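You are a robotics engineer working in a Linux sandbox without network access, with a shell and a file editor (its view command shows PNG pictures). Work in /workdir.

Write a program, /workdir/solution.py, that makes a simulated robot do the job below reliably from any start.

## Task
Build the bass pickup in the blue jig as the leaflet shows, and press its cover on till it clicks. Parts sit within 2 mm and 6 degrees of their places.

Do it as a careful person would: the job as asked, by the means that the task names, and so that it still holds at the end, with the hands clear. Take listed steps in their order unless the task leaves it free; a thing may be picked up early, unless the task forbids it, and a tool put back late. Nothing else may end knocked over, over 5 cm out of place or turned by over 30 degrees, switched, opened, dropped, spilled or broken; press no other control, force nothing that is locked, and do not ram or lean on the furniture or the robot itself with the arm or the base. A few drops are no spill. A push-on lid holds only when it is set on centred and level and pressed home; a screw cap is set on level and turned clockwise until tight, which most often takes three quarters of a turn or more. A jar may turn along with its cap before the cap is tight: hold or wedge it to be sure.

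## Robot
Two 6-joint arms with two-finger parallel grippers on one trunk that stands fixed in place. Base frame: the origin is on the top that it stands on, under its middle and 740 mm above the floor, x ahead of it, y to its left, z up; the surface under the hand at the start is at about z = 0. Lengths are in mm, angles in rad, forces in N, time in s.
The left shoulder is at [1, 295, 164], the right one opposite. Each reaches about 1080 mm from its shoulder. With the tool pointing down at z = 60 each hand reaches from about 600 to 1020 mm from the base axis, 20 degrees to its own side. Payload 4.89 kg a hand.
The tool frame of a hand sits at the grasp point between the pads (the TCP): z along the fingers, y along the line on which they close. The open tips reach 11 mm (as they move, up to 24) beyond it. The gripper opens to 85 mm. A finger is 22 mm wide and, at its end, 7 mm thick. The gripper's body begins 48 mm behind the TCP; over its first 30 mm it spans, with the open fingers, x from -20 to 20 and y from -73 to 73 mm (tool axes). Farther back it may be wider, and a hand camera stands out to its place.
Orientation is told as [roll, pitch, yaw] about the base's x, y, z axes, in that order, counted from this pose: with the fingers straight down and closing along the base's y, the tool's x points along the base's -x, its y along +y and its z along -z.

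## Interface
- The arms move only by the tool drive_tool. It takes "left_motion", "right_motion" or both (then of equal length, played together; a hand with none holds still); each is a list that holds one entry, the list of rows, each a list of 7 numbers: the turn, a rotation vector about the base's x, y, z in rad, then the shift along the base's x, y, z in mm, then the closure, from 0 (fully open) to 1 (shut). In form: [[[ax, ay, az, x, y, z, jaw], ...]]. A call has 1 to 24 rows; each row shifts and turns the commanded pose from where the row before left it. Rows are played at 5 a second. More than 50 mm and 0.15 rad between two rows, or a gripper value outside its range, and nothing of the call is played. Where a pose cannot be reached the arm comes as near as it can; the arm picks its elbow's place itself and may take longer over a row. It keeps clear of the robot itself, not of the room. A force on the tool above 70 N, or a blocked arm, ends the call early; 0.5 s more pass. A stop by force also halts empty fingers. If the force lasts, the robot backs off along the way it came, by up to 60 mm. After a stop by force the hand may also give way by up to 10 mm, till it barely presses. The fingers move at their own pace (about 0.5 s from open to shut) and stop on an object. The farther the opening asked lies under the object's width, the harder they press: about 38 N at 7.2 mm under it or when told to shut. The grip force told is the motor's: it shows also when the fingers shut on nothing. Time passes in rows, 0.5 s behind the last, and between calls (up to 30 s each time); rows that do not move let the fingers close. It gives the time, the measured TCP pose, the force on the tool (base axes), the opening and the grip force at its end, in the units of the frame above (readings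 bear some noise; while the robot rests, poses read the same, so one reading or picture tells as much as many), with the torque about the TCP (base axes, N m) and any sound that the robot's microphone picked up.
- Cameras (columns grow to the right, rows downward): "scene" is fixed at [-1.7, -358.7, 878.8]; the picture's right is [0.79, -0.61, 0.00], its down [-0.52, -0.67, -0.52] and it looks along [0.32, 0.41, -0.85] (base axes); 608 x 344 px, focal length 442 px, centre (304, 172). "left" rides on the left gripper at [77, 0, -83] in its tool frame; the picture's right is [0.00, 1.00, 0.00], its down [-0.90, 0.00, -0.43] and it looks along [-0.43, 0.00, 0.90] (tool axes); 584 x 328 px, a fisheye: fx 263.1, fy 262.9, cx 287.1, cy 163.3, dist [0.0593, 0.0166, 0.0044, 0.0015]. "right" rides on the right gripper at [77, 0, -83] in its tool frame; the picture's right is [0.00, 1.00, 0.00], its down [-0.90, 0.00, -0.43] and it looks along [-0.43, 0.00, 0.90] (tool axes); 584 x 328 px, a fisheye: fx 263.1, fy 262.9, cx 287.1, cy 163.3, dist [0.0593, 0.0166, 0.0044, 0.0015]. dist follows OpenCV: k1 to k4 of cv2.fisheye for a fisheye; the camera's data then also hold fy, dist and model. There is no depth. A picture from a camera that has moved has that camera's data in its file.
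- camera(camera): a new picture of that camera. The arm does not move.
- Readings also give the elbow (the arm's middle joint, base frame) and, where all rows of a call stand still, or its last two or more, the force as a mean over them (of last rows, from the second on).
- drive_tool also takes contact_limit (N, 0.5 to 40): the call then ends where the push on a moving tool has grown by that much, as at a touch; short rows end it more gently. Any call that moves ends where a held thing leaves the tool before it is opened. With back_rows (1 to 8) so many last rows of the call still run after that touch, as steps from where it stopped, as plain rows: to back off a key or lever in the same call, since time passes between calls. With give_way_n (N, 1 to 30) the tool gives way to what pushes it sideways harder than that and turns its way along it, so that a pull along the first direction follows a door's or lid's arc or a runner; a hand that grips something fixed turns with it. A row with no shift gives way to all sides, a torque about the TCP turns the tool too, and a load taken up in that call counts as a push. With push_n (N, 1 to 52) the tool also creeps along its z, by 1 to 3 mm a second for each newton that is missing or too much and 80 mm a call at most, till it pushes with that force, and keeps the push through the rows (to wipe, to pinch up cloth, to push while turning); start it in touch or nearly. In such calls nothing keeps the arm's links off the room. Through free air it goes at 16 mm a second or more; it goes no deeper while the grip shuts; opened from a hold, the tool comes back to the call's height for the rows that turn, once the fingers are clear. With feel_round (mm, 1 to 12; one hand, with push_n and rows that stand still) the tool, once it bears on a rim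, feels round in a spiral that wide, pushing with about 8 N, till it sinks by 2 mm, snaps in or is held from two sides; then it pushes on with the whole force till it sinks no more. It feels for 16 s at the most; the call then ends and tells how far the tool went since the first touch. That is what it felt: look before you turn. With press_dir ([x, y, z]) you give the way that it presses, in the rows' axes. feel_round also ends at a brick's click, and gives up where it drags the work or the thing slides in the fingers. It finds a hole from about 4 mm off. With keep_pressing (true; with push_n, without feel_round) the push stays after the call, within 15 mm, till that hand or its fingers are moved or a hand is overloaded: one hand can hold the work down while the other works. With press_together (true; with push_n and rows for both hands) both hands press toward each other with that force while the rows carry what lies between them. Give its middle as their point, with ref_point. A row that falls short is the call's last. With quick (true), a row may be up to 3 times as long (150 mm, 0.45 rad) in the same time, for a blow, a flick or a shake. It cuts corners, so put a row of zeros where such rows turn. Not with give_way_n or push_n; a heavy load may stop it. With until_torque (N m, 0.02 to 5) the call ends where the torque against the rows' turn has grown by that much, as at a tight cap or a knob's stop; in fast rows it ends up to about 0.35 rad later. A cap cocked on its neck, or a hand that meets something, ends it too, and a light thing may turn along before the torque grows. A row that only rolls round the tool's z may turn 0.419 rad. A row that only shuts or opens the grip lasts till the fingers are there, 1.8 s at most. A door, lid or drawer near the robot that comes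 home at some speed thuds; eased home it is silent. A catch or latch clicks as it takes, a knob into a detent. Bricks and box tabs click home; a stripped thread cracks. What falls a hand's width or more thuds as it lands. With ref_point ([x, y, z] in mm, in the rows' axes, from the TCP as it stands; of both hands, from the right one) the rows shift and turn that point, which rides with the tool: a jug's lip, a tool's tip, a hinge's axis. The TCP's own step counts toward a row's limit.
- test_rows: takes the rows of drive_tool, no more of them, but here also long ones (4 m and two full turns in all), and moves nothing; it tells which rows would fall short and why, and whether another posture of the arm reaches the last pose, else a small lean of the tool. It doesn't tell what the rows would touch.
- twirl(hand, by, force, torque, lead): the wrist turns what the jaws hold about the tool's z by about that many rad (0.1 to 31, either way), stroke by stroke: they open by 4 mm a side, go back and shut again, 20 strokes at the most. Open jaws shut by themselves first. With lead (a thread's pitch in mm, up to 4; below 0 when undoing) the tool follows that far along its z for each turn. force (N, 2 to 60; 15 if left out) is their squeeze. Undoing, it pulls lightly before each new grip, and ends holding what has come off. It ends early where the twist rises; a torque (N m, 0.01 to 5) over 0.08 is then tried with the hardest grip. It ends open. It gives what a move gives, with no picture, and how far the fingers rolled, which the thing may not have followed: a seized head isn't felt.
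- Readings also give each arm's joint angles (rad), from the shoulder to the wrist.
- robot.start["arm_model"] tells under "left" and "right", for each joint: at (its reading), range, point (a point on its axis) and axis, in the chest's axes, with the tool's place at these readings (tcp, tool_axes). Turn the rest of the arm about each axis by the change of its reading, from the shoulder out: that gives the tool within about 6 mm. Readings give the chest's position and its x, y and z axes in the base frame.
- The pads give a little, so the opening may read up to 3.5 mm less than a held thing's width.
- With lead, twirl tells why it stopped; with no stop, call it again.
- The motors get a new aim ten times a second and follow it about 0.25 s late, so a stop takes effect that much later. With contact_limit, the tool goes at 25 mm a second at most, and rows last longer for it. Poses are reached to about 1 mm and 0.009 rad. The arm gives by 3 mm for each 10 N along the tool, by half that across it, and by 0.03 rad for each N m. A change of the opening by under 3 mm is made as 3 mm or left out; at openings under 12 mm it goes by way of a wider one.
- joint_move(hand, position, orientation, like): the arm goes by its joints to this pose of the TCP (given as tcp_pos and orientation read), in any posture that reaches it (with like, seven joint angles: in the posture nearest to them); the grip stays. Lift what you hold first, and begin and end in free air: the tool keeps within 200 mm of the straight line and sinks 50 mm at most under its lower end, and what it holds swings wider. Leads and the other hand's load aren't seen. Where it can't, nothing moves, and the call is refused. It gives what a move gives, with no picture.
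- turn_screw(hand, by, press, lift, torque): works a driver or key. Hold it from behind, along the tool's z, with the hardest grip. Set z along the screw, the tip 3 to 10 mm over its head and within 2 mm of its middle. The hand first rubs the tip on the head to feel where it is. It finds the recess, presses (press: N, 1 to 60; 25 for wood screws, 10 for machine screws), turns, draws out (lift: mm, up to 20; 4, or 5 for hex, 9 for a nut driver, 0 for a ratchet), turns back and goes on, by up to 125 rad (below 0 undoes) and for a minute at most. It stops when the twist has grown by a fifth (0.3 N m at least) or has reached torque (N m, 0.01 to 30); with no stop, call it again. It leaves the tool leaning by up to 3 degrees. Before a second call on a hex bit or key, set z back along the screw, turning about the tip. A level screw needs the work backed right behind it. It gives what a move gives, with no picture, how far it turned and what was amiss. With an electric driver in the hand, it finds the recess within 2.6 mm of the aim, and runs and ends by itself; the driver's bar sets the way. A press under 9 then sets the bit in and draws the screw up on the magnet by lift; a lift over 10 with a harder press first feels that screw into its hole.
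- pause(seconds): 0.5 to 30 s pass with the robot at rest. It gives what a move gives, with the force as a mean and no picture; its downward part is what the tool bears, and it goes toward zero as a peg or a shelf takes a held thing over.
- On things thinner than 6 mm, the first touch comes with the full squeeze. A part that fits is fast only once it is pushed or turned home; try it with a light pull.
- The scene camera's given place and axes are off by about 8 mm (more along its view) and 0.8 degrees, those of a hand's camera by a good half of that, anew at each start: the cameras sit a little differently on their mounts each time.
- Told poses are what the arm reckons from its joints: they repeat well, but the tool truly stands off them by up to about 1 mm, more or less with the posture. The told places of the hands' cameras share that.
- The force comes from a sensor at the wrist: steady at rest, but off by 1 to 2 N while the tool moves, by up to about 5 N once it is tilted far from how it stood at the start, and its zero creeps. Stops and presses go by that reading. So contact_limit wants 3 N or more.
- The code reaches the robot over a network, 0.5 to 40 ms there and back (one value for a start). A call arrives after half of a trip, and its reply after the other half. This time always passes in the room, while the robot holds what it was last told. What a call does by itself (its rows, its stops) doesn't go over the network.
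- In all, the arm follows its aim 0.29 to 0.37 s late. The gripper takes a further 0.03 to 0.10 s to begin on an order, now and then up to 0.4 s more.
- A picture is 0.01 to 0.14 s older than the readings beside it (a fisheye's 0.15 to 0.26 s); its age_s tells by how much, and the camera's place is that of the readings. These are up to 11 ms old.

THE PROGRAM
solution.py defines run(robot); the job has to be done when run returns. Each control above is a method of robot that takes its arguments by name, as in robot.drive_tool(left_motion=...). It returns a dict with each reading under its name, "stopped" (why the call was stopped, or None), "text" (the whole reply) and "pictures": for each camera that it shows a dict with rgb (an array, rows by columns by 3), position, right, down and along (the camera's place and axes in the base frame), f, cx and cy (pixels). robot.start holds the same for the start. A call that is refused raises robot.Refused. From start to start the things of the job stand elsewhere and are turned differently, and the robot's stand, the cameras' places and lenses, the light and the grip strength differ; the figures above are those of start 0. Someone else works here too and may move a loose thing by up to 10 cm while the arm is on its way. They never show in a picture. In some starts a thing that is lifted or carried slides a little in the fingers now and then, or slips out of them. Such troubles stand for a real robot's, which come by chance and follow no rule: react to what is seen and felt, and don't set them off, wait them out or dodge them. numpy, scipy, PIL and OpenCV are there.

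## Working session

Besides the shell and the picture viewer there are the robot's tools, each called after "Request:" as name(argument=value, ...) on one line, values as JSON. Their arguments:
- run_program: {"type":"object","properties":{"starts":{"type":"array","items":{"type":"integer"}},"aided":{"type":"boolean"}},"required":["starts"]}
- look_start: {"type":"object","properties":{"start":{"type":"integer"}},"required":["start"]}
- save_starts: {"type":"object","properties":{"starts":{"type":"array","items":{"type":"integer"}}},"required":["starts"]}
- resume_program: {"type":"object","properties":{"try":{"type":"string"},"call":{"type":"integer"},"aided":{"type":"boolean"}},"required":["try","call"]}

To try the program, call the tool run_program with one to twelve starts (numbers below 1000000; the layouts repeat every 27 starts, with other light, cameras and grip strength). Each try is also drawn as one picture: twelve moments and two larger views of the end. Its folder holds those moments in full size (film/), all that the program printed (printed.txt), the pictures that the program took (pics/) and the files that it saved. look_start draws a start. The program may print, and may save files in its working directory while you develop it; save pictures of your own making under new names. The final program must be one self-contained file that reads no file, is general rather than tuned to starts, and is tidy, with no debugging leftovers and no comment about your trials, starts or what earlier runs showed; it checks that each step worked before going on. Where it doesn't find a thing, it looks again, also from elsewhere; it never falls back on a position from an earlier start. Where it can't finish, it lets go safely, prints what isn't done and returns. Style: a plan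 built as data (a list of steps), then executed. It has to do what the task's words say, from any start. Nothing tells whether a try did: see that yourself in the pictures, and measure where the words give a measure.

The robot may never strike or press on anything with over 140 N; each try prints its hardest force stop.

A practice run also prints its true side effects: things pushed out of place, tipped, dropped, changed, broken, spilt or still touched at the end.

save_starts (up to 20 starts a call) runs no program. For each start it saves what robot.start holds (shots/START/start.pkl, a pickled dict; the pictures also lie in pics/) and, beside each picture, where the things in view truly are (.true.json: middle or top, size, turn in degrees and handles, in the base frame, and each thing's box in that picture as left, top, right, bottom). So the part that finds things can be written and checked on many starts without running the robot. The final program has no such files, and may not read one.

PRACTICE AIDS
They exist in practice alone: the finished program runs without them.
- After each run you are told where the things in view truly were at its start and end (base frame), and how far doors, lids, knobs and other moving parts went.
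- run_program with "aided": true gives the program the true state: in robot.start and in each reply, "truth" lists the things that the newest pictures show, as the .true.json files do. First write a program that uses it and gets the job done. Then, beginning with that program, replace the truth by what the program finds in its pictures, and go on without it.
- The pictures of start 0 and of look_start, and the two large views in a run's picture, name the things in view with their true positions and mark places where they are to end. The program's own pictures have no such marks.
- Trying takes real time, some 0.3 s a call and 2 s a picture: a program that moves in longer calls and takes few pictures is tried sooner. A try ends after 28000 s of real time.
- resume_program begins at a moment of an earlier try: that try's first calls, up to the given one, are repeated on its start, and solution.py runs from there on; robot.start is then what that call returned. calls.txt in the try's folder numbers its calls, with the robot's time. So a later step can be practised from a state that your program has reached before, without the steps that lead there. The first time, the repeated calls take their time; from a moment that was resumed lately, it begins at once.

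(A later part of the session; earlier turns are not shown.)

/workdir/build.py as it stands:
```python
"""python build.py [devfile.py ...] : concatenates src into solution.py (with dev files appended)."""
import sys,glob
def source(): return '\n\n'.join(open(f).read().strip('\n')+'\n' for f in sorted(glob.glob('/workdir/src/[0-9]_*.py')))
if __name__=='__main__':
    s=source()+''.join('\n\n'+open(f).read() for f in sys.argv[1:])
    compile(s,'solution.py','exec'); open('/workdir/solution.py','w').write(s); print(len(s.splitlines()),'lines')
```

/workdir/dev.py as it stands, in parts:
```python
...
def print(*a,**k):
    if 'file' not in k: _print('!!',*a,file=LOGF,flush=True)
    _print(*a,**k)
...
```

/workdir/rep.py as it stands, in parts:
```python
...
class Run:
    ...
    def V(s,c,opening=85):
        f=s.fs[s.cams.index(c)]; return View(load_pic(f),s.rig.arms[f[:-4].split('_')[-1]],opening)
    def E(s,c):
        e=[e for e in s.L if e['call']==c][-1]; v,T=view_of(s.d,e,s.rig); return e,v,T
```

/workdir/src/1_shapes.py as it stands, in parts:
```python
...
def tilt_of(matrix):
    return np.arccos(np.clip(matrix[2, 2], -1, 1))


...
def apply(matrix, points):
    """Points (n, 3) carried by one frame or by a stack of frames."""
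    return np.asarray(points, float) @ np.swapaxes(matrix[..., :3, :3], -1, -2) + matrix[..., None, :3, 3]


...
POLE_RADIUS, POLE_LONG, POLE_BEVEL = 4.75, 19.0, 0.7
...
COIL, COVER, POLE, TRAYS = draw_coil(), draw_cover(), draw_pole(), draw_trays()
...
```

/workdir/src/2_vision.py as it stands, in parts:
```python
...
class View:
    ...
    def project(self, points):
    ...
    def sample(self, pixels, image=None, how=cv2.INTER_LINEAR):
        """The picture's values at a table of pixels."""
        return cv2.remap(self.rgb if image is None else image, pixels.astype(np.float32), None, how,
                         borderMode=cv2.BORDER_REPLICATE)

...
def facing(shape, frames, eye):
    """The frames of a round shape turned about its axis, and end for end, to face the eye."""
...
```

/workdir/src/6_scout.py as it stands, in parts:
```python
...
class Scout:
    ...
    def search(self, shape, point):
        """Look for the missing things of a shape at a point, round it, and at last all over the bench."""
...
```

View /workdir/v/a.png

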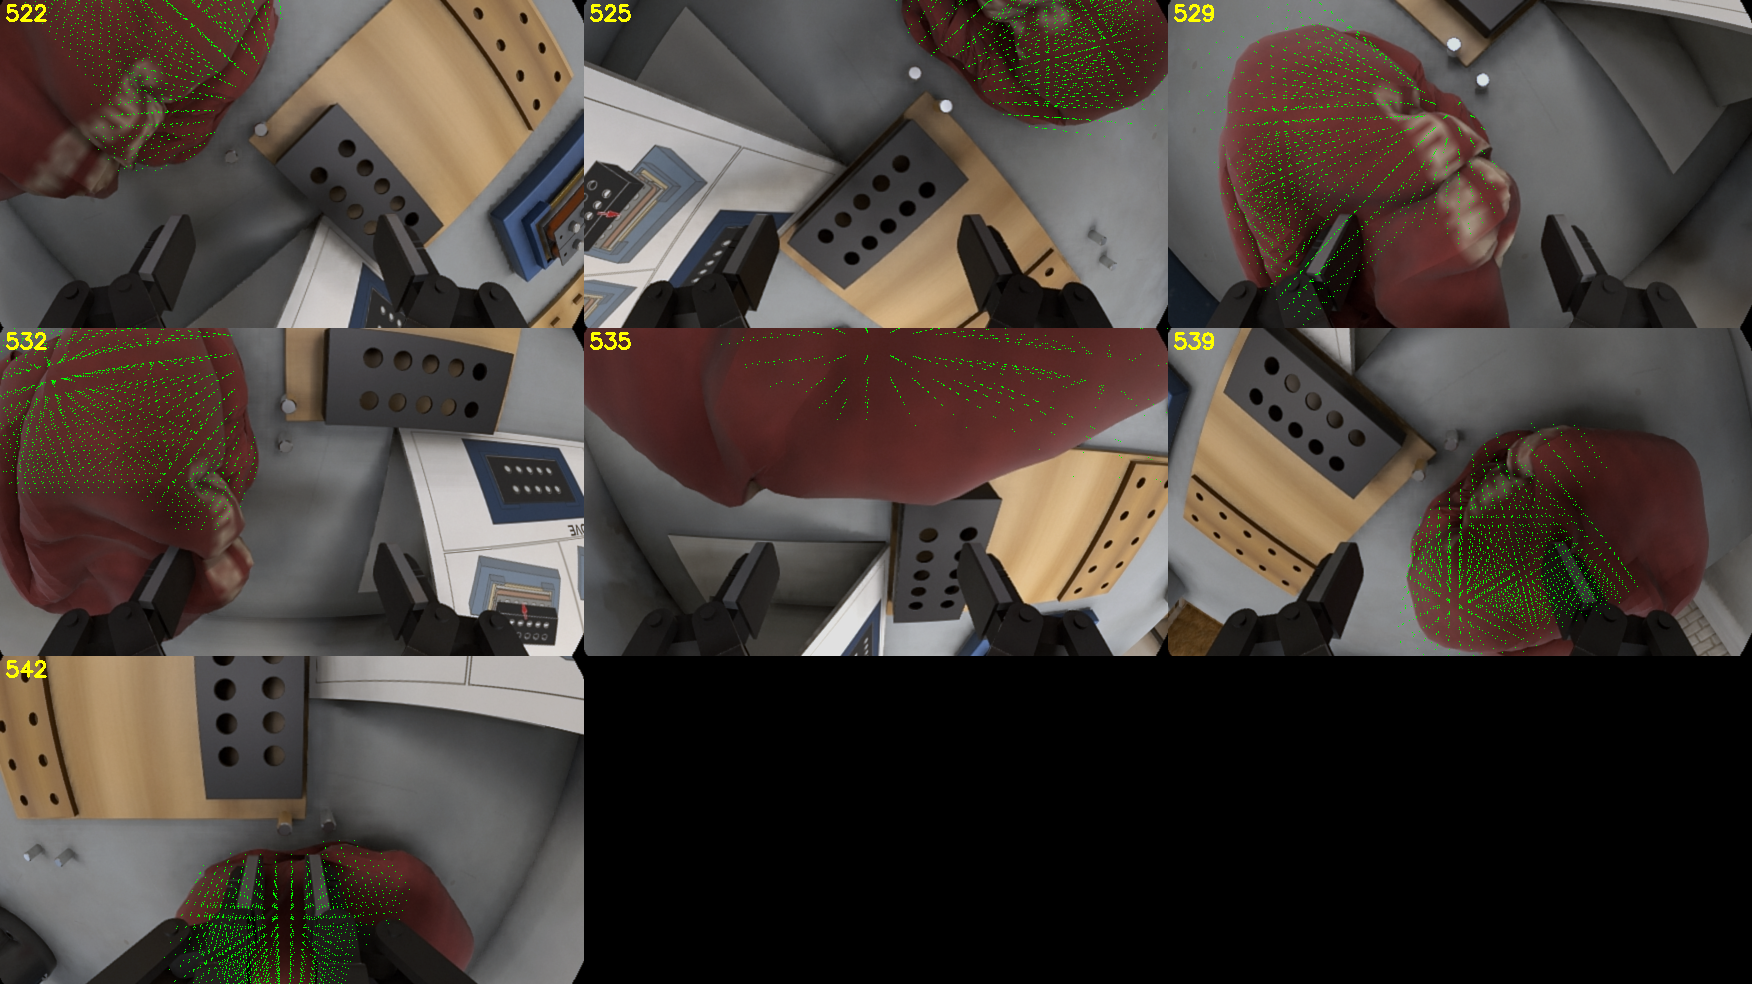

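```bash
cd /workdir && cat > t73.py <<'E'
from rep import *
import sys
R=Run(sys.argv[1]); cs=[int(a) for a in sys.argv[2:]] or R.cams[-6:]
print(R.cams[-25:])
ims=[]
for c in cs:
    v=R.V(c); im=v.rgb.clip(0,255).astype(np.uint8).copy()
    cv2.putText(im,str(c),(5,20),0,.7,(255,255,0),2); ims.append(im)
while len(ims)%3: ims.append(ims[0]*0)
cv2.imwrite('v/'+sys.argv[1][-3:]+'.png',np.vstack([np.hstack(ims[i:i+3]) for i in range(0,len(ims),3)])[...,::-1])
E
python t73.py 028_start139; python t73.py 028_start156; python t73.py 028_start158;  grep -v 'test:' runs/028_start158/log.txt | awk '/^== 3/{f=1} f' | cut -c1-190 | grep -v ' r n.* w 8[45]' | head -120
```

```text
[49, 52, 55, 58, 61, 64, 67, 70, 73, 76, 89, 92, 96, 99, 108, 111, 124, 127, 136, 139, 153, 156, 177, 180, 184]
[285, 288, 291, 294, 297, 300, 303, 306, 309, 312, 316, 319, 332, 335, 347, 350, 353, 357, 367, 370, 374, 377, 380, 383, 386]
[143, 146, 155, 158, 171, 174, 189, 192, 196, 199, 213, 216, 220, 223, 243, 246, 250, 253, 273, 276, 280, 283, 296, 299, 311]
== 3 far magnet after call 171 t=255.3 cpu=47
   #173 r n7 d [-53.22 203.54 -21.23]  -> [256.8 339.6  86.5] [  -6   -7 1566] F [0.5 0.  0.1] w 23.9  
 grasp right at [257.2  340.26  14.49  -0.01  -0.24  89.95] cost 0.7 [257.19 340.15  40.99  -0.01  -0.24  89.95] 12.0 24.0 True
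 confirm #174 magnet True [257.2  340.88  14.47  -0.01  -0.21  90.2 ] 0.94
   #175 r n3 d [  0.24   0.87 -29.18]  -> [257.6 341.2  57. ] [   3   -4 1574] F [0.2 0.3 0.3] w 0.0  
   #176 r n5 d [-0.09 -0.11 -9.01] co=5 -> [257.4 341.3  47.5] [   4   -4 1573] F [0.6 0.  0.2] w 0.0  
   #177 r n15 d [-0.03 -0.14 -5.36] co=3 -> [257.4 341.1  45.6] [   4   -4 1573] F [0.4 0.  0.7] w 0.0 STOP 
   #178 r n3 d [-0.02 -0.14 11.36]  -> [257.5 341.3  56.8] [   4   -4 1573] F [ 0.   0.6 -0.4] w 0.0  
 feel_top 0.63
   #179 r n1 d [0. 0. 0.]  -> [257.4 341.   56.4] [  -2   -5 1574] F [ 0.3  0.8 -0.6] w 23.9  
   #180 r n3 d [-0.07 -0.17 -8.16] co=5 -> [257.4 340.8  48.2] [  -2   -5 1574] F [0.  0.6 0.8] w 23.9  
   #181 r n6 d [-0.03  0.01 -6.88] co=4.0 -> [257.4 340.6  41.5] [  -2   -5 1574] F [-0.1  0.   0.1] w 23.9  
   #182 r n1 d [0. 0. 0.]  -> [257.4 340.6  41.5] [  -2   -5 1573] F [ 0.1 -0.2  0.3] w 12.1  
   #183 r n3 d [0. 0. 8.]  -> [257.4 340.9  49.7] [  -2   -5 1574] F [-0.1  0.2 -1.1] w 12.1  
 DROP at row 2
   #185 r n3 d [ 0.  0. 32.]  -> [257.1 341.   81.5] [  -2   -5 1573] F [ 0.1  0.5 -0.4] w 4.0 it left the tool (practice) 
!! far magnet: the magnet slipped out of the fingers
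   #186 r n3 d [ 0.  0. 25.]  -> [257.2 340.9 106.6] [  -2   -5 1573] F [ 0.1  0.2 -0.4] w 4.0  
 seek magnet missing 0  [257.6  340.16  14.05  -0.03  -0.01  90.05] 0.9
 search magnet [257.04 341.28  55.1 ] missing 0 [array([257.6 , 340.16,  14.05,  -0.03,  -0.01,  90.05])]
   #198 r n4 d [-19.64  88.17 -12.39]  -> [257.4 338.8  86. ] [   -2    -2 -1571] F [ 0.6 -0.4  0. ] w 23.6  
 grasp right at [257.6  340.16  14.05  -0.03  -0.01  90.05] cost 0.7 [257.58 340.16  40.55   0.03   0.01 -89.95] 12.0 24.0 True
 confirm #199 magnet True [257.84 339.49  14.11  -0.03   0.03  90.05] 1.0
   #200 r n3 d [  0.2   -0.23 -29.07]  -> [257.5 338.9  56.9] [   -2    -2 -1571] F [ 0.  -0.1  0.5] w 0.0  
   #201 r n5 d [ 0.07  0.18 -9.09] co=5 -> [257.5 338.7  47.6] [   -2    -2 -1571] F [0.5 0.2 0.5] w 0.0  
   #202 r n15 d [ 0.07  0.24 -5.5 ] co=3 -> [257.6 338.9  45.3] [   -2    -2 -1571] F [0.1 0.6 0.8] w 0.0 STOP 
   #203 r n3 d [ 0.03  0.15 11.29]  -> [257.4 338.5  56.7] [    7     2 -1571] F [ 0.7  0.4 -0.8] w 0.0  
 feel_top 0.69
   #204 r n1 d [0. 0. 0.]  -> [257.4 338.5  56.7] [    7     2 -1571] F [ 0.7  0.4 -0.8] w 23.9  
   #205 r n3 d [ 0.16  0.51 -8.35] co=5 -> [258.5 339.4  48.1] [   -2    -4 -1571] F [0.5 0.3 0.2] w 23.9  
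   #206 r n6 d [-0.23  0.03 -6.94] co=4.0 -> [258.5 339.5  41.8] [   -2    -2 -1571] F [0.1 0.2 0.2] w 23.9  
   #207 r n1 d [0. 0. 0.]  -> [258.5 339.5  41.9] [   -2    -2 -1571] F [0.5 0.1 0.4] w 12.1  
   #208 r n3 d [0. 0. 8.]  -> [258.5 339.4  49.8] [   -2    -4 -1571] F [-0.1  0.1 -0.8] w 12.1  
   #209 r n3 d [ 0.  0. 32.]  -> [257.9 339.3  81.8] [   -2    -2 -1571] F [ 0.1  0.  -0.2] w 4.0 stopped in row 3 (right hand): the held thing left the tool; the commanded pose is now the m
!! far magnet: the magnet slipped out of the fingers
   #210 r n3 d [ 0.  0. 25.]  -> [257.8 339.1 106.7] [   -2    -2 -1571] F [ 0.4  0.3 -0.8] w 4.0  
 seek magnet missing 0  [258.6  340.16  14.33   0.02   0.06  90.  ] 0.83
 search magnet [257.96 339.29  54.7 ] missing 0 [array([258.6 , 340.16,  14.33,   0.02,   0.06,  90.  ])]
   #222 r n4 d [-19.13  90.03 -12.02]  -> [258.  339.8  86.1] [    3     0 -1569] F [ 0.3  0.  -0.2] w 23.6  
 grasp right at [258.6  340.16  14.33   0.02   0.06  90.  ] cost 0.7 [258.61 340.18  40.83  -0.02  -0.06 -90.  ] 12.0 24.0 True
 confirm #223 magnet True [258.78 339.69  14.26   0.02   0.    89.99] 1.0
   #224 r n3 d [  0.24  -0.41 -29.15]  -> [257.8 339.6  57.1] [    0     0 -1569] F [ 0.4 -0.2  0.3] w 0.0  
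   #225 r n5 d [ 0.26  0.03 -9.1 ] co=5 -> [258.4 340.1  48.4] [    0     0 -1569] F [0.1 0.1 0.1] w 0.0  
   #226 r n16 d [ 0.08 -0.12 -5.69] co=3 -> [258.8 340.   45.4] [    0     0 -1569] F [0.6 0.  0.9] w 0.0 STOP 
   #227 r n3 d [ 0.05 -0.07 11.36]  -> [258.5 339.9  57. ] [    0     0 -1569] F [ 0.  -0.1 -0.3] w 0.0  
 feel_top 0.64
   #228 r n1 d [0. 0. 0.]  -> [258.5 339.9  57. ] [    0     0 -1569] F [ 0.  -0.2 -0.3] w 23.9  
   #229 r n3 d [ 0.09 -0.11 -8.48] co=5 -> [258.4 339.8  48. ] [    0     0 -1569] F [ 0.5 -0.2  0.7] w 23.9  
   #230 r n6 d [ 0.08 -0.03 -6.88] co=4.0 -> [259.  339.2  41.4] [    0     0 -1569] F [0.1 0.2 0.1] w 23.9  
   #231 r n1 d [0. 0. 0.]  -> [258.9 339.3  41.3] [    0     0 -1569] F [ 0.1 -0.1  0.2] w 12.1  
   #232 r n3 d [0. 0. 8.]  -> [258.8 339.1  49.4] [    0     0 -1569] F [ 0.1  0.5 -0.4] w 12.1  
   #233 r n3 d [ 0.  0. 32.]  -> [258.8 338.7  81.8] [    0     0 -1569] F [ 0.2 -0.2 -1.1] w 12.1  
   #235 r n8 d [  28.44 -193.41   15.92]  -> [286.4 145.8  97.5] [    0     4 -1967] F [-0.2  1.  -0.2] w 4.0 stopped in row 7 (right hand): the held thing left the tool; the commanded pose 
!! far magnet: the magnet slipped out of the fingers
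   #236 r n3 d [ 0.  0. 25.]  -> [286.4 145.5 122.1] [    0     4 -1967] F [ 0.1  0.4 -0.3] w 4.0  
   #237 r n3 d [1.1  0.36 0.  ]  -> [287.4 146.  122.4] [    0     4 -1967] F [-0.3  0.2 -0.1] w 0.0  
   #238 r n12 d [  0.03   0.02 -51.57] co=5 -> [287.8 146.4  70.9] [    0     4 -1967] F [-0.2  0.1  1.1] w 0.0  
   #239 r n11 d [  0.     0.   -14.02] co=10 -> [287.6 146.4  55.9] [    0     4 -1967] F [0.5 0.2 0.6] w 0.0  
   #240 r n3 d [ 0.  0. 26.]  -> [287.4 146.3  82.8] [    2    -4 -1960] F [ 0.3 -0.4  0.1] w 0.0  
 tamp False [-4.92]
 seek magnet missing 0  [219.49 193.07  -1.32  -0.31   0.72  93.3 ] 0.91
 search magnet [286.7  146.21  71.1 ] missing 0 [array([219.49, 193.07,  -1.32,  -0.31,   0.72,  93.3 ])]
   #252 r n6 d [-87.5  136.47 -49.46]  -> [218.3 194.   69.9] [    3   -14 -1517] F [-0.3  0.1  0.2] w 24.5  
 grasp right at [219.49 193.07  -1.32  -0.31   0.72  93.3 ] cost 3.8 [219.33 193.4   25.17   0.31  -0.72 -86.7 ] 12.0 24.0 True
 confirm #253 magnet True [220.09 192.01  -1.36  -0.31   0.67  93.22] 0.73
   #254 r n3 d [  0.89  -1.47 -28.95]  -> [219.7 192.7  40.8] [    2   -12 -1517] F [0.4 0.2 0.8] w 0.0  
   #255 r n4 d [ 0.06 -0.17 -8.9 ] co=5 -> [219.6 192.6  31.8] [    2   -12 -1517] F [-0.3 -0.1  0.2] w 0.0  
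   #256 r n15 d [ 0.08 -0.13 -5.4 ] co=3 -> [219.5 192.8  30.4] [    2   -12 -1517] F [ 0.  -0.2  1. ] w 0.0 STOP 
   #257 r n3 d [-0.03  0.08 10.72]  -> [219.6 192.4  40.8] [    2   -12 -1517] F [ 0.1 -0.1 -0.7] w 0.0  
 feel_top 1.27
   #258 r n1 d [0. 0. 0.]  -> [219.5 192.4  40.7] [    1   -14 -1517] F [ 0.2  0.1 -0.2] w 23.9  
   #259 r n3 d [ 0.14 -0.04 -7.53] co=5 -> [219.5 192.9  33.7] [   10   -11 -1508] F [ 0.3 -0.2  0.6] w 23.9  
   #260 r n6 d [ 0.12 -0.23 -7.09] co=4.0 -> [220.1 192.2  26.9] [   10   -11 -1508] F [0.4 0.2 0.2] w 23.9  
   #261 r n1 d [0. 0. 0.]  -> [220.1 192.2  26.9] [   10   -11 -1517] F [0.2 0.4 0.2] w 12.1  
   #262 r n3 d [0. 0. 8.]  -> [219.6 192.3  34.6] [   10   -11 -1517] F [-0.3 -0.1 -0.8] w 12.1  
   #263 r n3 d [ 0.  0. 32.]  -> [219.9 192.1  66.4] [    7   -19 -1517] F [-0.4  0.3 -1.2] w 12.1  
   #265 r n7 d [ 67.48 -46.23  31.44]  -> [282.  149.7  97.8] [   -3    -5 -1925] F [-0.5  0.   0.4] w 4.0 stopped in row 5 (right hand): the held thing left the tool; the commanded pose is 
!! far magnet: the magnet slipped out of the fingers
   #266 r n3 d [ 0.  0. 25.]  -> [282.  149.4 122.8] [    0    -5 -1925] F [-0.2  0.1 -0.5] w 4.0  
   #267 r n3 d [ 5.5  -3.54  0.  ]  -> [287.2 146.4 122.9] [    0    -5 -1962] F [0.3 0.7 0.1] w 0.0  
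   #268 r n12 d [  0.09  -0.1  -52.01] co=5 -> [287.1 146.3  70.6] [   -2     5 -1962] F [0.3 0.2 1. ] w 0.0  
   #269 r n11 d [  0.     0.   -13.93] co=10 -> [287.5 146.5  56.6] [   -2     5 -1962] F [0.4 0.1 0.9] w 0.0  
   #270 r n3 d [ 0.  0. 26.]  -> [287.4 146.4  83.3] [   -2     7 -1962] F [ 0.   0.  -0.9] w 0.0  
 tamp False [-4.22]
 seek magnet missing 0  [219.44 180.34  -1.79   0.32  -0.31  65.26] 0.94
 search magnet [282.03 149.68  70.81] missing 0 [array([219.44, 180.34,  -1.79,   0.32,  -0.31,  65.26])]
 grasp right at [219.44 180.34  -1.79   0.32  -0.31  65.26] NONE
   #282 r n9 d [-87.89 279.19 -34.68]  -> [214.4 340.4  84.7] [    5     4 -1569] F [ 0.1 -0.9  0.4] w 23.9  
 grasp right at [214.75 340.26  13.6   -0.11  -0.22  89.93] cost 0.7 [214.7  340.16  40.1    0.11   0.22 -90.07] 12.0 24.0 True
 confirm #283 magnet True [215.23 339.52  13.69  -0.11  -0.16  89.97] 1.0
   #284 r n3 d [  0.49  -0.72 -28.79]  -> [215.1 339.7  56. ] [    5     4 -1569] F [ 0.  -0.2  0.5] w 0.0  
   #285 r n4 d [-0.   -0.07 -8.94] co=5 -> [215.  339.5  46.8] [   -3     0 -1569] F [ 0.1 -0.2  0.9] w 0.0  
   #286 r n15 d [ 0.03 -0.01 -5.38] co=3 -> [215.2 339.8  45.3] [   -2     0 -1569] F [0.5 0.2 1.1] w 0.0 STOP 
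   #287 r n3 d [-0.01 -0.05 10.88]  -> [215.1 339.9  56. ] [   -2     2 -1569] F [ 0.5 -0.3  0.2] w 0.0  
 feel_top 1.11
   #288 r n1 d [0. 0. 0.]  -> [215.  339.9  56.1] [    5     5 -1569] F [ 0.4  0.  -0.1] w 23.9  
   #289 r n3 d [ 0.01 -0.23 -7.82] co=5 -> [215.1 339.1  48.3] [    5     5 -1569] F [ 0.  -0.1  0.5] w 23.9  
   #290 r n6 d [-0.    0.12 -7.  ] co=4.0 -> [215.1 339.1  41.5] [    0     2 -1576] F [-0.1 -0.1  0.3] w 23.9  
   #291 r n1 d [0. 0. 0.]  -> [215.1 339.1  41.6] [    0     2 -1576] F [-0.2 -0.4  1. ] w 12.1  
   #292 r n3 d [0. 0. 8.]  -> [215.  338.9  49.4] [    0     2 -1576] F [ 0.2 -0.1 -0.2] w 12.1  
   #293 r n3 d [ 0.  0. 32.]  -> [215.3 339.   81.8] [    0     2 -1576] F [ 0.5 -0.3 -0.3] w 12.1  
   #295 r n8 d [  72.13 -193.31   16.29]  -> [287.2 146.3  97.7] [    5    -5 -1964] F [-0.3 -0.1 -0.8] w 12.1  
 sight #296 grip [ -0.25   0.07 -26.82   0.     0.14   0.02] ag 0.79 jig [298.16 140.43  -0.15  -0.01   0.02  67.35] 0.72 off seat [   0.69   -0.06   40.88    0.34   -0.06 -179.97]
   #297 r n1 d [-0.2  -0.34 -8.21]  -> [287.  146.2  89.9] [    5    -5 -1964] F [0.  0.5 0.3] w 12.1  
   #298 r n7 d [  0.01  -0.18 -20.3 ] co=6 -> [287.6 145.6  69.1] [   -2     0 -1963] F [ 0.1 -0.3  0.1] w 12.1  
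 sight #299 grip [ -0.23   0.06 -26.83   0.     0.11   0.02] ag 0.71 jig [298.28 140.15  -0.    -0.     0.02  67.28] 0.49 off seat [   0.68   -0.45   12.3    -0.07    0.22 -179.89]
   #300 r n2 d [-0.03 -0.17 -1.77] co=10 -> [287.7 145.7  67.1] [   -2     0 -1963] F [ 0.5 -0.4  0. ] w 12.1  
   #301 r n4 d [-0.15 -0.08 -1.37] co=4.0 -> [286.7 145.2  65.9] [   -2     0 -1963] F [0.1 0.1 0.1] w 12.1  
   #302 r n13 d [ 0.15  0.07 -4.46] co=5 -> [286.7 145.2  61.4] [   -2     0 -1963] F [ 0.2 -0.2  0.5] w 12.1  
 insert True (0, 0) err [-0.41  0.35  4.37] [-0.12  0.13  0.19] lowest 5.0
   #303 r n2 d [0. 0. 0.]  -> [286.7 145.2  61.3] [   -2     0 -1963] F [ 0.6 -0.3  0.5] w 20.0  
   #304 r n3 d [ 0.02  0.01 12.  ]  -> [286.7 145.1  72.8] [   -2     0 -1963] F [ 0.1 -0.1  0.1] w 20.0  
   #305 r n1 d [ 0.  0. 18.]  -> [286.8 145.4  90.9] [   -2     0 -1963] F [ 0.2 -0.2  0.1] w 20.0  
   #306 r n3 d [0.46 0.28 0.  ]  -> [287.7 145.8  90.5] [    4    -4 -1971] F [-0.3 -0.2  0. ] w 0.0  
   #307 r n6 d [ -0.12  -0.06 -20.25] co=5 -> [287.7 145.9  70.7] [    4    -4 -1971] F [-0.1  0.   0.4] w 0.0  
   #308 r n11 d [  0.   0. -14.] co=10 -> [287.5 145.8  60.7] [    4    -2 -1971] F [-1.3 -3.  10.2] w 0.0  
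   #309 r n3 d [ 0.  0. 26.]  -> [287.7 145.7  82.1] [    4    -4 -1971] F [ 0.1  0.  -0.1] w 0.0  
 tamp True [0.]
 seat #311 True [0. 0. 0. 0. 0. 0.] 0.95
== 4 near magnet after call 311 t=460.1 cpu=55
```

View /workdir/v/139.png

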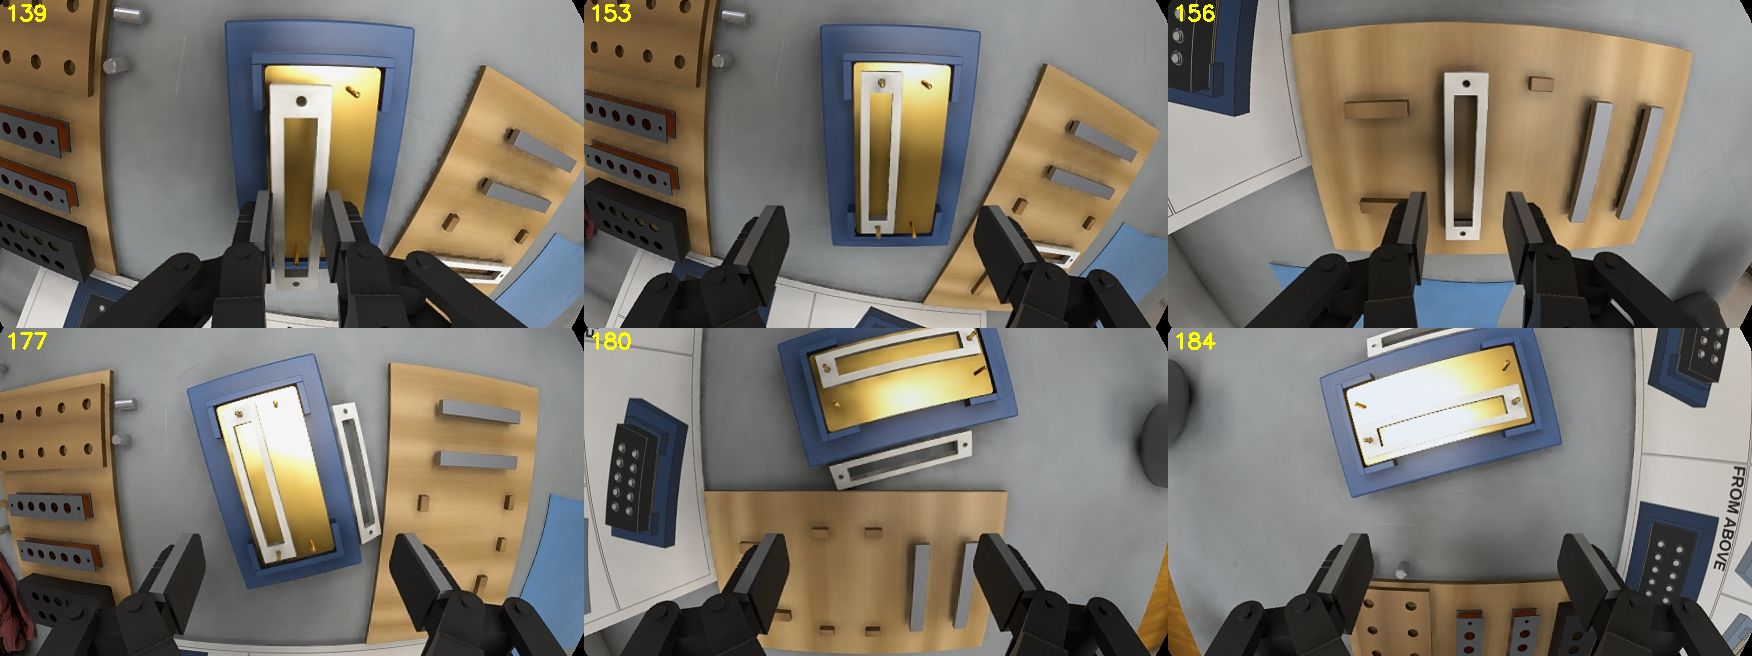

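View /workdir/v/156.png

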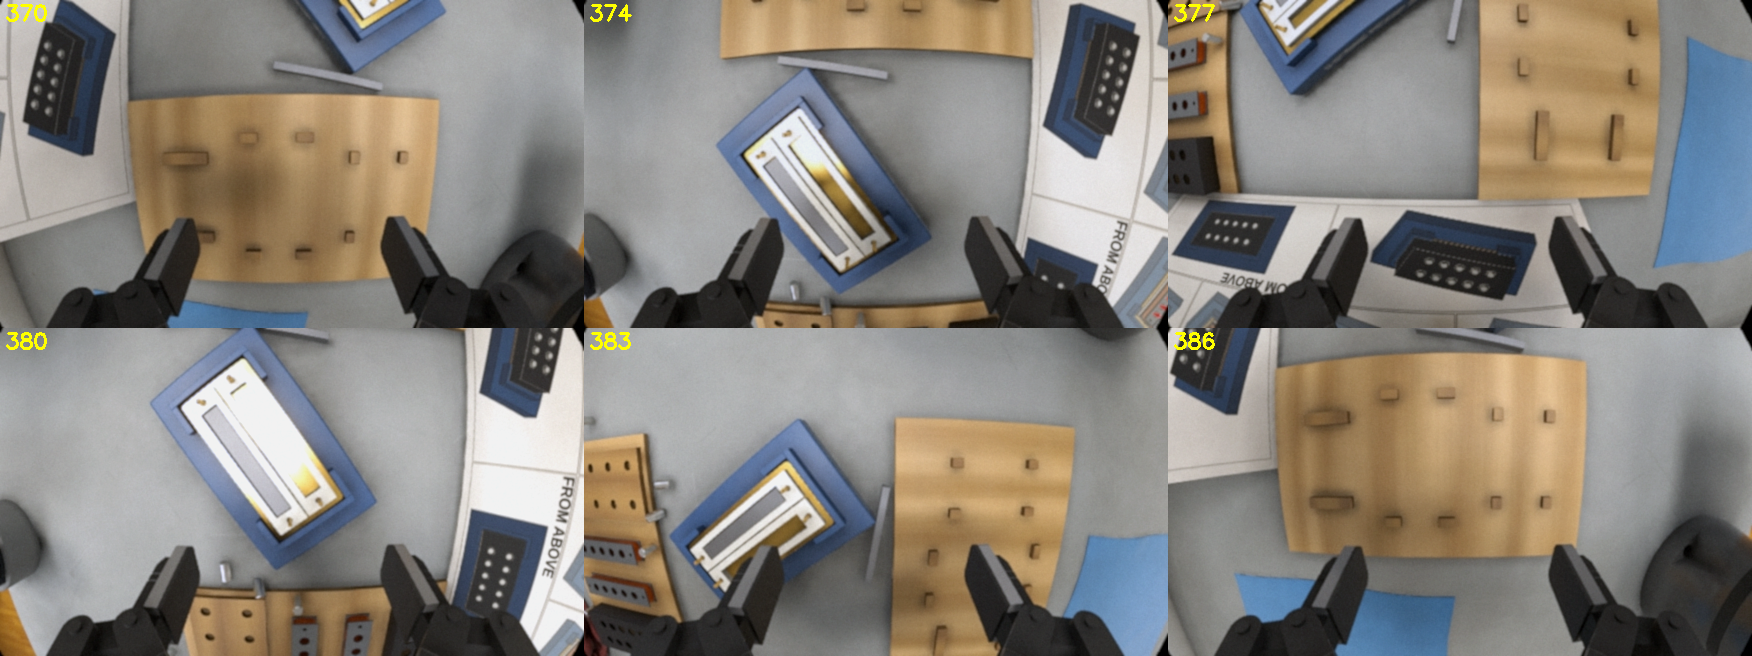

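View /workdir/v/158.png

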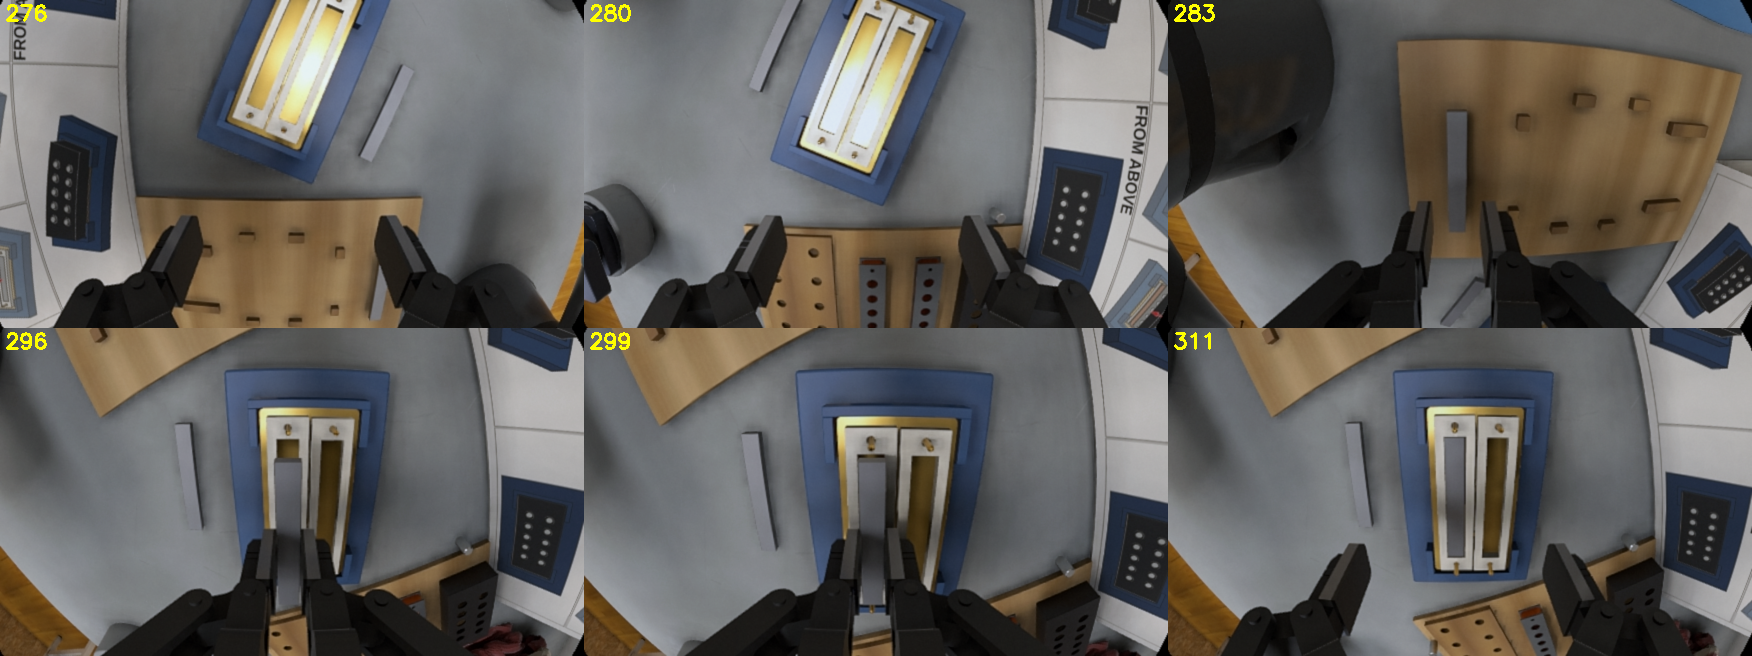

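```bash
cd /workdir && grep -v 'test:' runs/028_start156/log.txt | awk '/^== 3/{f=1} f' | cut -c1-170 | grep -v ' r n.* w 8[45]' | grep -v 'co=' | head -120; sed -n 1,60p t63.py
```

```text
== 3 far magnet after call 186 t=266.7 cpu=47
   #188 r n7 d [-23.08 191.37 -21.27]  -> [307.1 290.5  85.3] [  -10     0 -1565] F [ 0.6 -0.3  0. ] w 24.3  
 grasp right at [306.05 290.41  14.16   0.52  -0.01  90.19] cost 0.7 [306.29 290.4   40.66  -0.52   0.01 -89.81] 12.0 24.0 True
 confirm #189 magnet True [306.41 289.55  14.15   0.52  -0.03  90.02] 1.0
   #190 r n3 d [ -0.   -0.9 -28.9]  -> [307.6 289.5  56.4] [  -10     0 -1564] F [0.3 0.4 0.3] w 0.0  
   #193 r n3 d [ 0.05 -0.03 11.64]  -> [306.9 289.7  56.7] [  -11     2 -1573] F [ 0.2 -0.6 -0.3] w 0.0  
 feel_top 0.35
   #194 r n1 d [0. 0. 0.]  -> [306.9 289.7  56.6] [  -11     0 -1573] F [ 0.4 -0.5 -0.1] w 23.9  
   #197 r n1 d [0. 0. 0.]  -> [306.8 289.7  41.3] [   -3    -2 -1573] F [-0.1 -0.2 -0.9] w 12.2  
   #198 r n3 d [0. 0. 8.]  -> [306.8 289.6  49. ] [   -3    -2 -1573] F [ 0.4 -0.1 -0.5] w 12.2  
   #199 r n3 d [ 0.  0. 32.]  -> [306.7 289.3  80.8] [   -3    -2 -1573] F [ 0.4  0.1 -0.8] w 12.2  
 DROP at row 2
   #202 r n5 d [   1.39 -170.49   13.93]  -> [307.8 119.4  95.3] [   -3    -2 -1054] F [ 0.4 -0.3 -0.3] w 4.2 it left the tool (practice) 
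!! far magnet: the magnet slipped out of the fingers
   #203 r n3 d [ 0.  0. 25.]  -> [307.6 119.  120.2] [   -3    -2 -1054] F [ 0.3  0.  -0.6] w 4.2  
 seek magnet missing 0  [264.11 289.36  16.07  -9.24   0.53  87.93] 0.8
 search magnet [307.79 119.22  68.5 ] missing 0 [array([264.11, 289.36,  16.07,  -9.24,   0.53,  87.93])]
 grasp right at [263.86 290.51  13.96  -0.31   0.24  90.33] NONE
 grasp right at [264.11 289.36  16.07  -9.24   0.53  87.93] NONE
 review magnet missing 0 poles missing 0
 grasp right at [263.86 290.51  13.96  -0.31   0.24  90.33] NONE
 grasp right at [264.11 289.36  16.07  -9.24   0.53  87.93] NONE
   #215 r n24 d [-42.93 172.56 -28.29]  -> [284.9 204.   91. ] [  -3   85 1547] F [ 0.3 -0.7 -0.4] w 0.0  
   #216 r n14 d [-21.47  86.28 -14.15]  -> [264.  290.4  77. ] [   0    0 3105] F [ 0.4 -0.3 -0.4] w 0.0  
   #219 r n5 d [ 0.  0. 40.]  -> [263.7 290.3  83.1] [   0    0 3105] F [ 0.4  0.4 -0.6] w 0.0  
 seek magnet missing 1  [263.86 290.51  13.96  -0.31   0.24  90.33] 0.49
 seek magnet missing 1  [263.86 290.51  13.96  -0.31   0.24  90.33] 0.47
 seek magnet missing 1  [263.86 290.51  13.96  -0.31   0.24  90.33] 0.57
 seek magnet missing 1  [263.86 290.51  13.96  -0.31   0.24  90.33] 0.59
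 search magnet [264.15 264.36  16.07] missing 1 [array([263.86, 290.51,  13.96,  -0.31,   0.24,  90.33])]
 drag from [264.11 289.36  16.07  -9.24   0.53  87.93] by [  0.04 -25.     0.  ]
   #318 r n16 d [ 34.75 635.44 -44.42]  -> [263.4 291.3  84.9] [    7    -7 -1566] F [ 0.2 -0.7 -0.4] w 23.6  
 grasp right at [263.86 290.51  13.96  -0.31   0.24  90.33] cost 0.7 [263.72 290.63  40.46   0.31  -0.24 -89.67] 12.0 24.0 True
 confirm #319 magnet True [263.26 289.98  13.94  -0.32   0.2   88.17] 1.0
   #320 r n3 d [ -0.4   -0.82 -28.85]  -> [263.1 290.4  56.7] [    7    -5 -1601] F [ 0.7 -0.3  0.7] w 0.0  
   #323 r n3 d [-0.1   0.04 11.54]  -> [263.1 290.3  56.3] [    7    -5 -1601] F [ 0.7 -0.3 -0.3] w 0.0  
 feel_top 0.46
   #324 r n1 d [0. 0. 0.]  -> [263.1 290.3  56.2] [    7    -5 -1609] F [ 0.7  0.  -0.2] w 23.9  
   #327 r n1 d [0. 0. 0.]  -> [263.2 290.4  40.6] [    0    -2 -1602] F [0.5 0.1 0.4] w 12.2  
   #328 r n3 d [0. 0. 8.]  -> [263.3 290.   48.7] [    0    -4 -1602] F [ 1.2 -0.1 -0.7] w 12.2  
   #329 r n3 d [ 0.  0. 32.]  -> [263.2 290.2  81.1] [    0    -4 -1602] F [ 0.4 -0.2 -0.7] w 12.2  
   #331 r n9 d [  45.1  -205.13   16.28]  -> [308.1  85.4  97.2] [   2    7 -949] F [ 0.3 -0.2 -0.2] w 12.2  
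 sight #332 grip [ -0.13  -0.   -26.18   0.    -0.17   0.04] ag 0.63 jig [318.79  92.06  -0.16  -0.    -0.01 125.56] 0.89 off seat [   0.77   -0.06   41.02    0.14    0.1
   #333 r n1 d [ 0.51 -0.52 -8.22]  -> [308.8  84.5  89. ] [   2    7 -949] F [ 0.8  0.  -0.2] w 12.2  
 sight #335 grip [ -0.06   0.05 -26.19   0.    -0.21  -0.02] ag 0.71 jig [318.82  91.96  -0.18   0.    -0.01 125.44] 0.88 off seat [ -0.07  -0.4   12.61   0.14   0.15 180
 insert True (0, 0) err [ 0.18 -0.44  4.49] [-0.29 -0.11  0.07] lowest 5.5
   #339 r n2 d [0. 0. 0.]  -> [308.9  84.9  60.7] [  -5    2 -949] F [-0.2 -0.2 -0.1] w 20.1  
   #340 r n3 d [ 0.05 -0.01 12.  ]  -> [308.6  84.1  72.8] [  -5    2 -949] F [ 0.  -0.2  0.3] w 20.1  
   #341 r n1 d [ 0.  0. 18.]  -> [308.4  83.9  90.9] [  -4    3 -949] F [ 0.2 -0.5 -0.7] w 20.1  
   #342 r n3 d [-0.06  0.32  0.  ]  -> [308.8  84.8  91. ] [   0   -5 -950] F [ 0.3 -0.4 -0.6] w 0.0  
   #345 r n3 d [ 0.  0. 26.]  -> [309.1  84.7  86.4] [   0   -5 -950] F [ 0.  -0.3 -0.2] w 0.0  
 tamp True [-0.02]
 seat #347 True [ 0.  0.  0.  0.  0. -0.] 0.87
== 4 near magnet after call 347 t=537.4 cpu=116
 seek magnet missing 0 tumbled [313.52 191.22   5.28  91.49  -1.57 177.63] 0.79
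 search magnet [363.67 290.35  -0.01] missing 0 [array([313.52, 191.22,   5.28,  91.49,  -1.57, 177.63])]
 review magnet missing 0 poles missing 0
 grasp right at [313.52 191.22   5.28  91.49  -1.57 177.63] NONE
   #359 r n15 d [-69.4   -0.19 -31.98]  -> [313.9 201.7  64.8] [  0   0 -42] F [ 0.8 -0.2  0.1] w 0.0  
   #362 r n1 d [ 0.   0.  -1.8]  -> [313.9 202.6  35.4] [  2  -2 -42] F [1.  2.5 1.6] w 0.0  
   #364 r n5 d [ 0.  0. 40.]  -> [337.7 197.3  73.9] [  0   0 -42] F [ 0.  -0.3 -0.2] w 0.0  
 seek magnet missing 0  [308.09  85.51  31.9   11.09   1.05 125.51] 0.82
 search magnet [338.17 187.06   5.28] missing 0 [array([308.09,  85.51,  31.9 ,  11.09,   1.05, 125.51])]
 drag from [313.52 191.22   5.28  91.49  -1.57 177.63] by [24.65 -4.16  0.  ]
 grasp right at [308.09  85.51  31.9   11.09   1.05 125.51] NONE
 grasp right at [308.09  85.51  31.9   11.09   1.05 125.51] NONE
 grasp right at [308.09  85.51  31.9   11.09   1.05 125.51] NONE
!! Stopped: there is no magnet that a hand can take
!! Not done: near magnet, far coil, near coil, far pole piece 1, far pole piece 2, far pole piece 3, far pole piece 4, far pole piece 5, near pole piece 1, near pole piec
END calls 388 cpu 146 MB 444
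from rep import *
def case(run,k,shape,place,tumbled):
    R=Run(run); job=R.state(k); st=pickle.load(open('shots/0/start.pkl','rb'))
    t=job.stock(shape)[0]; t.frame=frame(*place[:3],*np.radians(place[3:])); t.shape=TUMBLED[shape] if tumbled else shape
    class F2(Fake):
        def drive_tool(s,**k):
            r=Fake.drive_tool(s,**k); print('  ->',r[job.arm.name+'_tcp_pos'],r[job.arm.name+'_orientation']); return r
    fk=F2(st); fk.rd.update(job.rig.reading); job.rig.robot=fk
    for a in job.rig.arms.values(): a.calibrated=True
    print(run,'grasps',[round(g.cost,1) for g in roomy_grasps(t,job.rig.obstacles(t))])
    job.drag=lambda t,w: print('drag',w); t0=time.time(); job.drag_free(shape); print(time.time()-t0)
case('019_start113',17,COVER,[321.12,-32.4,8.96,18.45,0.07,174.53],True)
case('019_start114',1,SPACER,[246.15,223.4,-0.46,-0.09,-0.02,168.8],False)
```

```bash
cd /workdir && cat off.py | head -30; cat > t74.py <<'E'
from rep import *
import re
def greyness(place,v):
    f=facing(POLE,place,v.eye)
    a=np.linspace(-1,1,7)
    pts=[(POLE_RADIUS*np.cos(t),POLE_RADIUS*np.sin(t),z) for t in 0.9*a for z in 8*a]
    top=[(3*x,3*y,9.5) for x in a[::2] for y in a[::2]]
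    out=[]
    for q in (pts,top):
        px=v.project(apply(f,q)); c=np.log(v.sample(px[None])[0]+10)
        d=c[:,0]-c[:,2]; out.append(d)
    return out
rows=[]
for d in sorted(glob.glob('runs/028_*')+glob.glob('runs/022_*')):
    if not os.path.exists(d+'/vlog.pkl'): continue
    R=Run(d); log=open(d+'/log.txt').read()
    for m in re.finditer(r'confirm #(\d+) pole piece (True|False) \[([^\]]*)\] ([\d.]+)',log):
        c=int(m[1]); pos=np.array(m[3].split()[:3],float)
        try: e,v,T=R.E(c)
        except Exception: continue
        t=min((t for t in T if t.shape is POLE),key=lambda t:norm(t.position-pos))
        nxt=re.search(r'\n(!!.*| sight| set_down)',log[m.end():])[1]
        fl,tp=greyness(t.frame,v); al=np.r_[fl,tp]
        rows.append((d[5:],c,m[2],pos,tilt_of(t.frame),np.percentile(al,15),np.percentile(al,85),(abs(al)<0.25).mean(),nxt[:70]))
pickle.dump(rows,open('t74.pkl','wb'))
for r in sorted(rows,key=lambda r:r[7])[:50]: print(r[0],r[1],r[2],r[3].round(),*np.round(r[4:8],2),r[8])
print(len(rows))
E
python t74.py
```

```text
"""offline helpers"""
import pickle,json,glob,time,sys
import build
from PIL import Image
exec(build.source())
np.set_printoptions(suppress=True,precision=2,linewidth=160)
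def load_pic(path):
    p=json.load(open(path[:-4]+'.json')); p['rgb']=np.array(Image.open(path).convert('RGB')); return p
class Fake:
    class Refused(Exception): pass
    def __init__(s,start):
        s.start=start; s.rd=dict(start); s.rd['text']=''; s.rd['stopped']=None
    def test_rows(s,**k): return {'text':''}
    def drive_tool(s,**k):
        for n in('left','right'):
            for r in k.get(n+'_motion',[[]])[0]:
                F=frame(*s.rd[n+'_tcp_pos'],*s.rd[n+'_orientation']); F[:3,3]+=r[3:6]; F[:3,:3]=Rotation.from_rotvec(r[:3]).as_matrix()@F[:3,:3]
                p=pose_of(F); s.rd[n+'_tcp_pos']=p[:3]; s.rd[n+'_orientation']=p[3:]; s.rd[n+'_width']=85*(1-r[6])
        return dict(s.rd)
def truth(s):
    seen={}
    for c in ['scene','left','right']:
        for t in json.load(open(f'shots/{s}/pics/000_{c}.true.json'))['things']: seen[(t['name'],tuple(t['centre']))]=t
    return list(seen.values())
def load_run(folder):
    L=pickle.load(open(folder+'/log.pkl','rb')); st=L['start']
    st['pictures']={c:load_pic(f'{folder}/pics/000_{c}.png') for c in('left','right','scene')}
    rig=Rig(Fake(st)); files=[f for f in sorted(glob.glob(folder+'/pics/*.png')) if '/000_' not in f]
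    views=[]
    for f,(tag,name,w) in zip(files,L['log']):
028_start140 614 True [ 514. -204.   10.] 0.0 0.53 0.6 0.0 !! near pole piece 5: the hand met something before it got to the pole
028_start140 751 True [434. 325.  13.] 1.57 0.63 0.72 0.0 !! near pole piece 5: the pole piece slipped out of the fingers
028_start140 780 True [445. 264.  13.] 1.57 0.5 0.68 0.0 !! near pole piece 5: the hand met something before it got to the pole
028_start140 805 True [401. 268.  13.] 1.57 0.57 0.77 0.0 !! near pole piece 5: the hand met something before it got to the pole
028_start140 829 True [360. 257.  18.] 0.0 0.6 1.01 0.0 !! near pole piece 5: the fingers missed the pole piece
028_start140 854 True [326. 231.  18.] 0.0 0.53 0.92 0.0 !! near pole piece 5: the fingers missed the pole piece
028_start140 879 True [326. 231.  18.] 0.0 0.56 0.96 0.0 !! near pole piece 5: the fingers missed the pole piece
028_start140 904 True [325. 233.  18.] 0.0 0.52 0.94 0.0 !! near pole piece 5: the fingers missed the pole piece
028_start140 929 True [286. 223.  18.] 0.0 0.55 0.98 0.0 !! near pole piece 5: the pole piece slipped out of the fingers
028_start140 957 True [338. 216.  18.] 0.0 0.54 1.03 0.0 !! near pole piece 5: the pole piece slipped out of the fingers
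028_start140 982 True [337. 216.  18.] 0.0 0.54 1.04 0.0 !! near pole piece 5: the pole piece slipped out of the fingers
028_start140 1007 True [337. 216.  18.] 0.0 0.55 0.93 0.0 !! near pole piece 5: the pole piece slipped out of the fingers
028_start140 1032 True [338. 217.  18.] 0.0 0.56 0.94 0.0 !! near pole piece 5: the pole piece slipped out of the fingers
028_start140 1057 True [338. 217.  18.] 0.0 0.53 1.0 0.0 !! near pole piece 5: the pole piece slipped out of the fingers
028_start154 733 True [298. 290.  13.] 1.57 0.56 0.77 0.0 !! near pole piece 5: the pole piece slipped out of the fingers
028_start154 761 True [297. 294.  13.] 1.57 0.56 0.78 0.0 !! near pole piece 5: the pole piece slipped out of the fingers
028_start154 789 True [297. 295.  13.] 1.57 0.39 0.5 0.0 !! near pole piece 5: the pole piece slipped out of the fingers
028_start154 817 True [298. 297.  13.] 1.57 0.39 0.48 0.0 !! near pole piece 5: the pole piece slipped out of the fingers
028_start154 845 True [298. 302.  13.] 1.57 0.4 0.5 0.0 !! near pole piece 5: the pole piece slipped out of the fingers
028_start154 874 True [342. 303.  13.] 1.57 0.4 0.52 0.0 !! near pole piece 5: the pole piece slipped out of the fingers
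028_start154 901 True [292. 307.  13.] 1.57 0.39 0.72 0.0 !! near pole piece 5: the pole piece slipped out of the fingers
028_start154 1017 True [300. 356.  13.] 1.57 0.5 0.6 0.0 !! near pole piece 5: the hand met something before it got to the pole
028_start154 1042 True [304. 353.  18.] 0.0 0.55 0.73 0.0 !! near pole piece 5: the fingers missed the pole piece
028_start154 1067 True [261. 358.  18.] 0.0 0.53 0.78 0.0 !! near pole piece 5: the fingers missed the pole piece
028_start154 1092 True [264. 359.  18.] 0.0 0.55 0.81 0.0 !! near pole piece 5: the pole piece slipped out of the fingers
028_start154 1138 True [225. 328.  18.] 0.0 0.52 0.63 0.0 !! near pole piece 5: the fingers missed the pole piece
028_start142 385 True [ 321. -358.   18.] 0.0 0.19 0.73 0.18  sight
028_start155 333 True [329. -46.  18.] 0.0 0.17 0.67 0.2  sight
028_start140 337 True [350. -43.  18.] 0.0 0.16 0.73 0.22  sight
028_start140 362 True [ 299. -152.   18.] 0.0 0.18 0.8 0.22  sight
028_start153 452 True [249. -70.  18.] 0.0 0.15 0.66 0.22  sight
022_start123 340 True [250. -70.  18.] 0.0 0.07 0.73 0.23  sight
028_start140 518 False [ 497. -199.   18.] 0.0 0.05 0.46 0.23 !! near pole piece 2: the pole piece is no longer where it was
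028_start155 357 True [259. -88.  18.] 0.0 0.19 0.79 0.23  sight
028_start140 542 True [ 485. -203.   18.] 0.0 0.09 0.69 0.25  sight
028_start142 535 True [ 276. -367.   22.] 0.0 -0.03 0.79 0.25  sight
028_start154 470 True [ 320. -149.   18.] 0.0 0.04 0.6 0.25  sight
028_start154 529 True [211. -71.  18.] 0.2 0.09 0.67 0.25  set_down
022_start119 353 True [300. -88.  18.] 0.0 0.05 0.75 0.26  sight
022_start119 402 True [ 321. -202.   18.] 0.0 0.07 0.64 0.26  sight
022_start121 394 True [ 485. -202.   18.] 0.0 0.04 0.65 0.26  sight
022_start124 272 True [345.  11.  18.] 0.0 0.03 0.7 0.26  sight
022_start125 303 True [274. -38.  18.] 0.0 0.06 0.67 0.26  sight
028_start132 372 True [186. -38.  18.] 0.0 0.09 0.65 0.26  sight
028_start154 952 True [277. 213.  25.] 1.57 -0.49 -0.02 0.26 !! near pole piece 5: the hand met something before it got to the pole
022_start119 305 True [397. -39.  18.] 0.0 -0.0 0.72 0.28  sight
022_start121 346 True [ 237. -158.   18.] 0.0 0.08 0.61 0.28  sight
022_start124 421 True [ 428. -153.   18.] 0.0 0.04 0.46 0.28  sight
022_start134 279 True [300.  13.  18.] 0.0 0.02 0.77 0.28  sight
022_start134 356 True [250. -70.  18.] 0.0 0.07 0.81 0.28  sight
271
```

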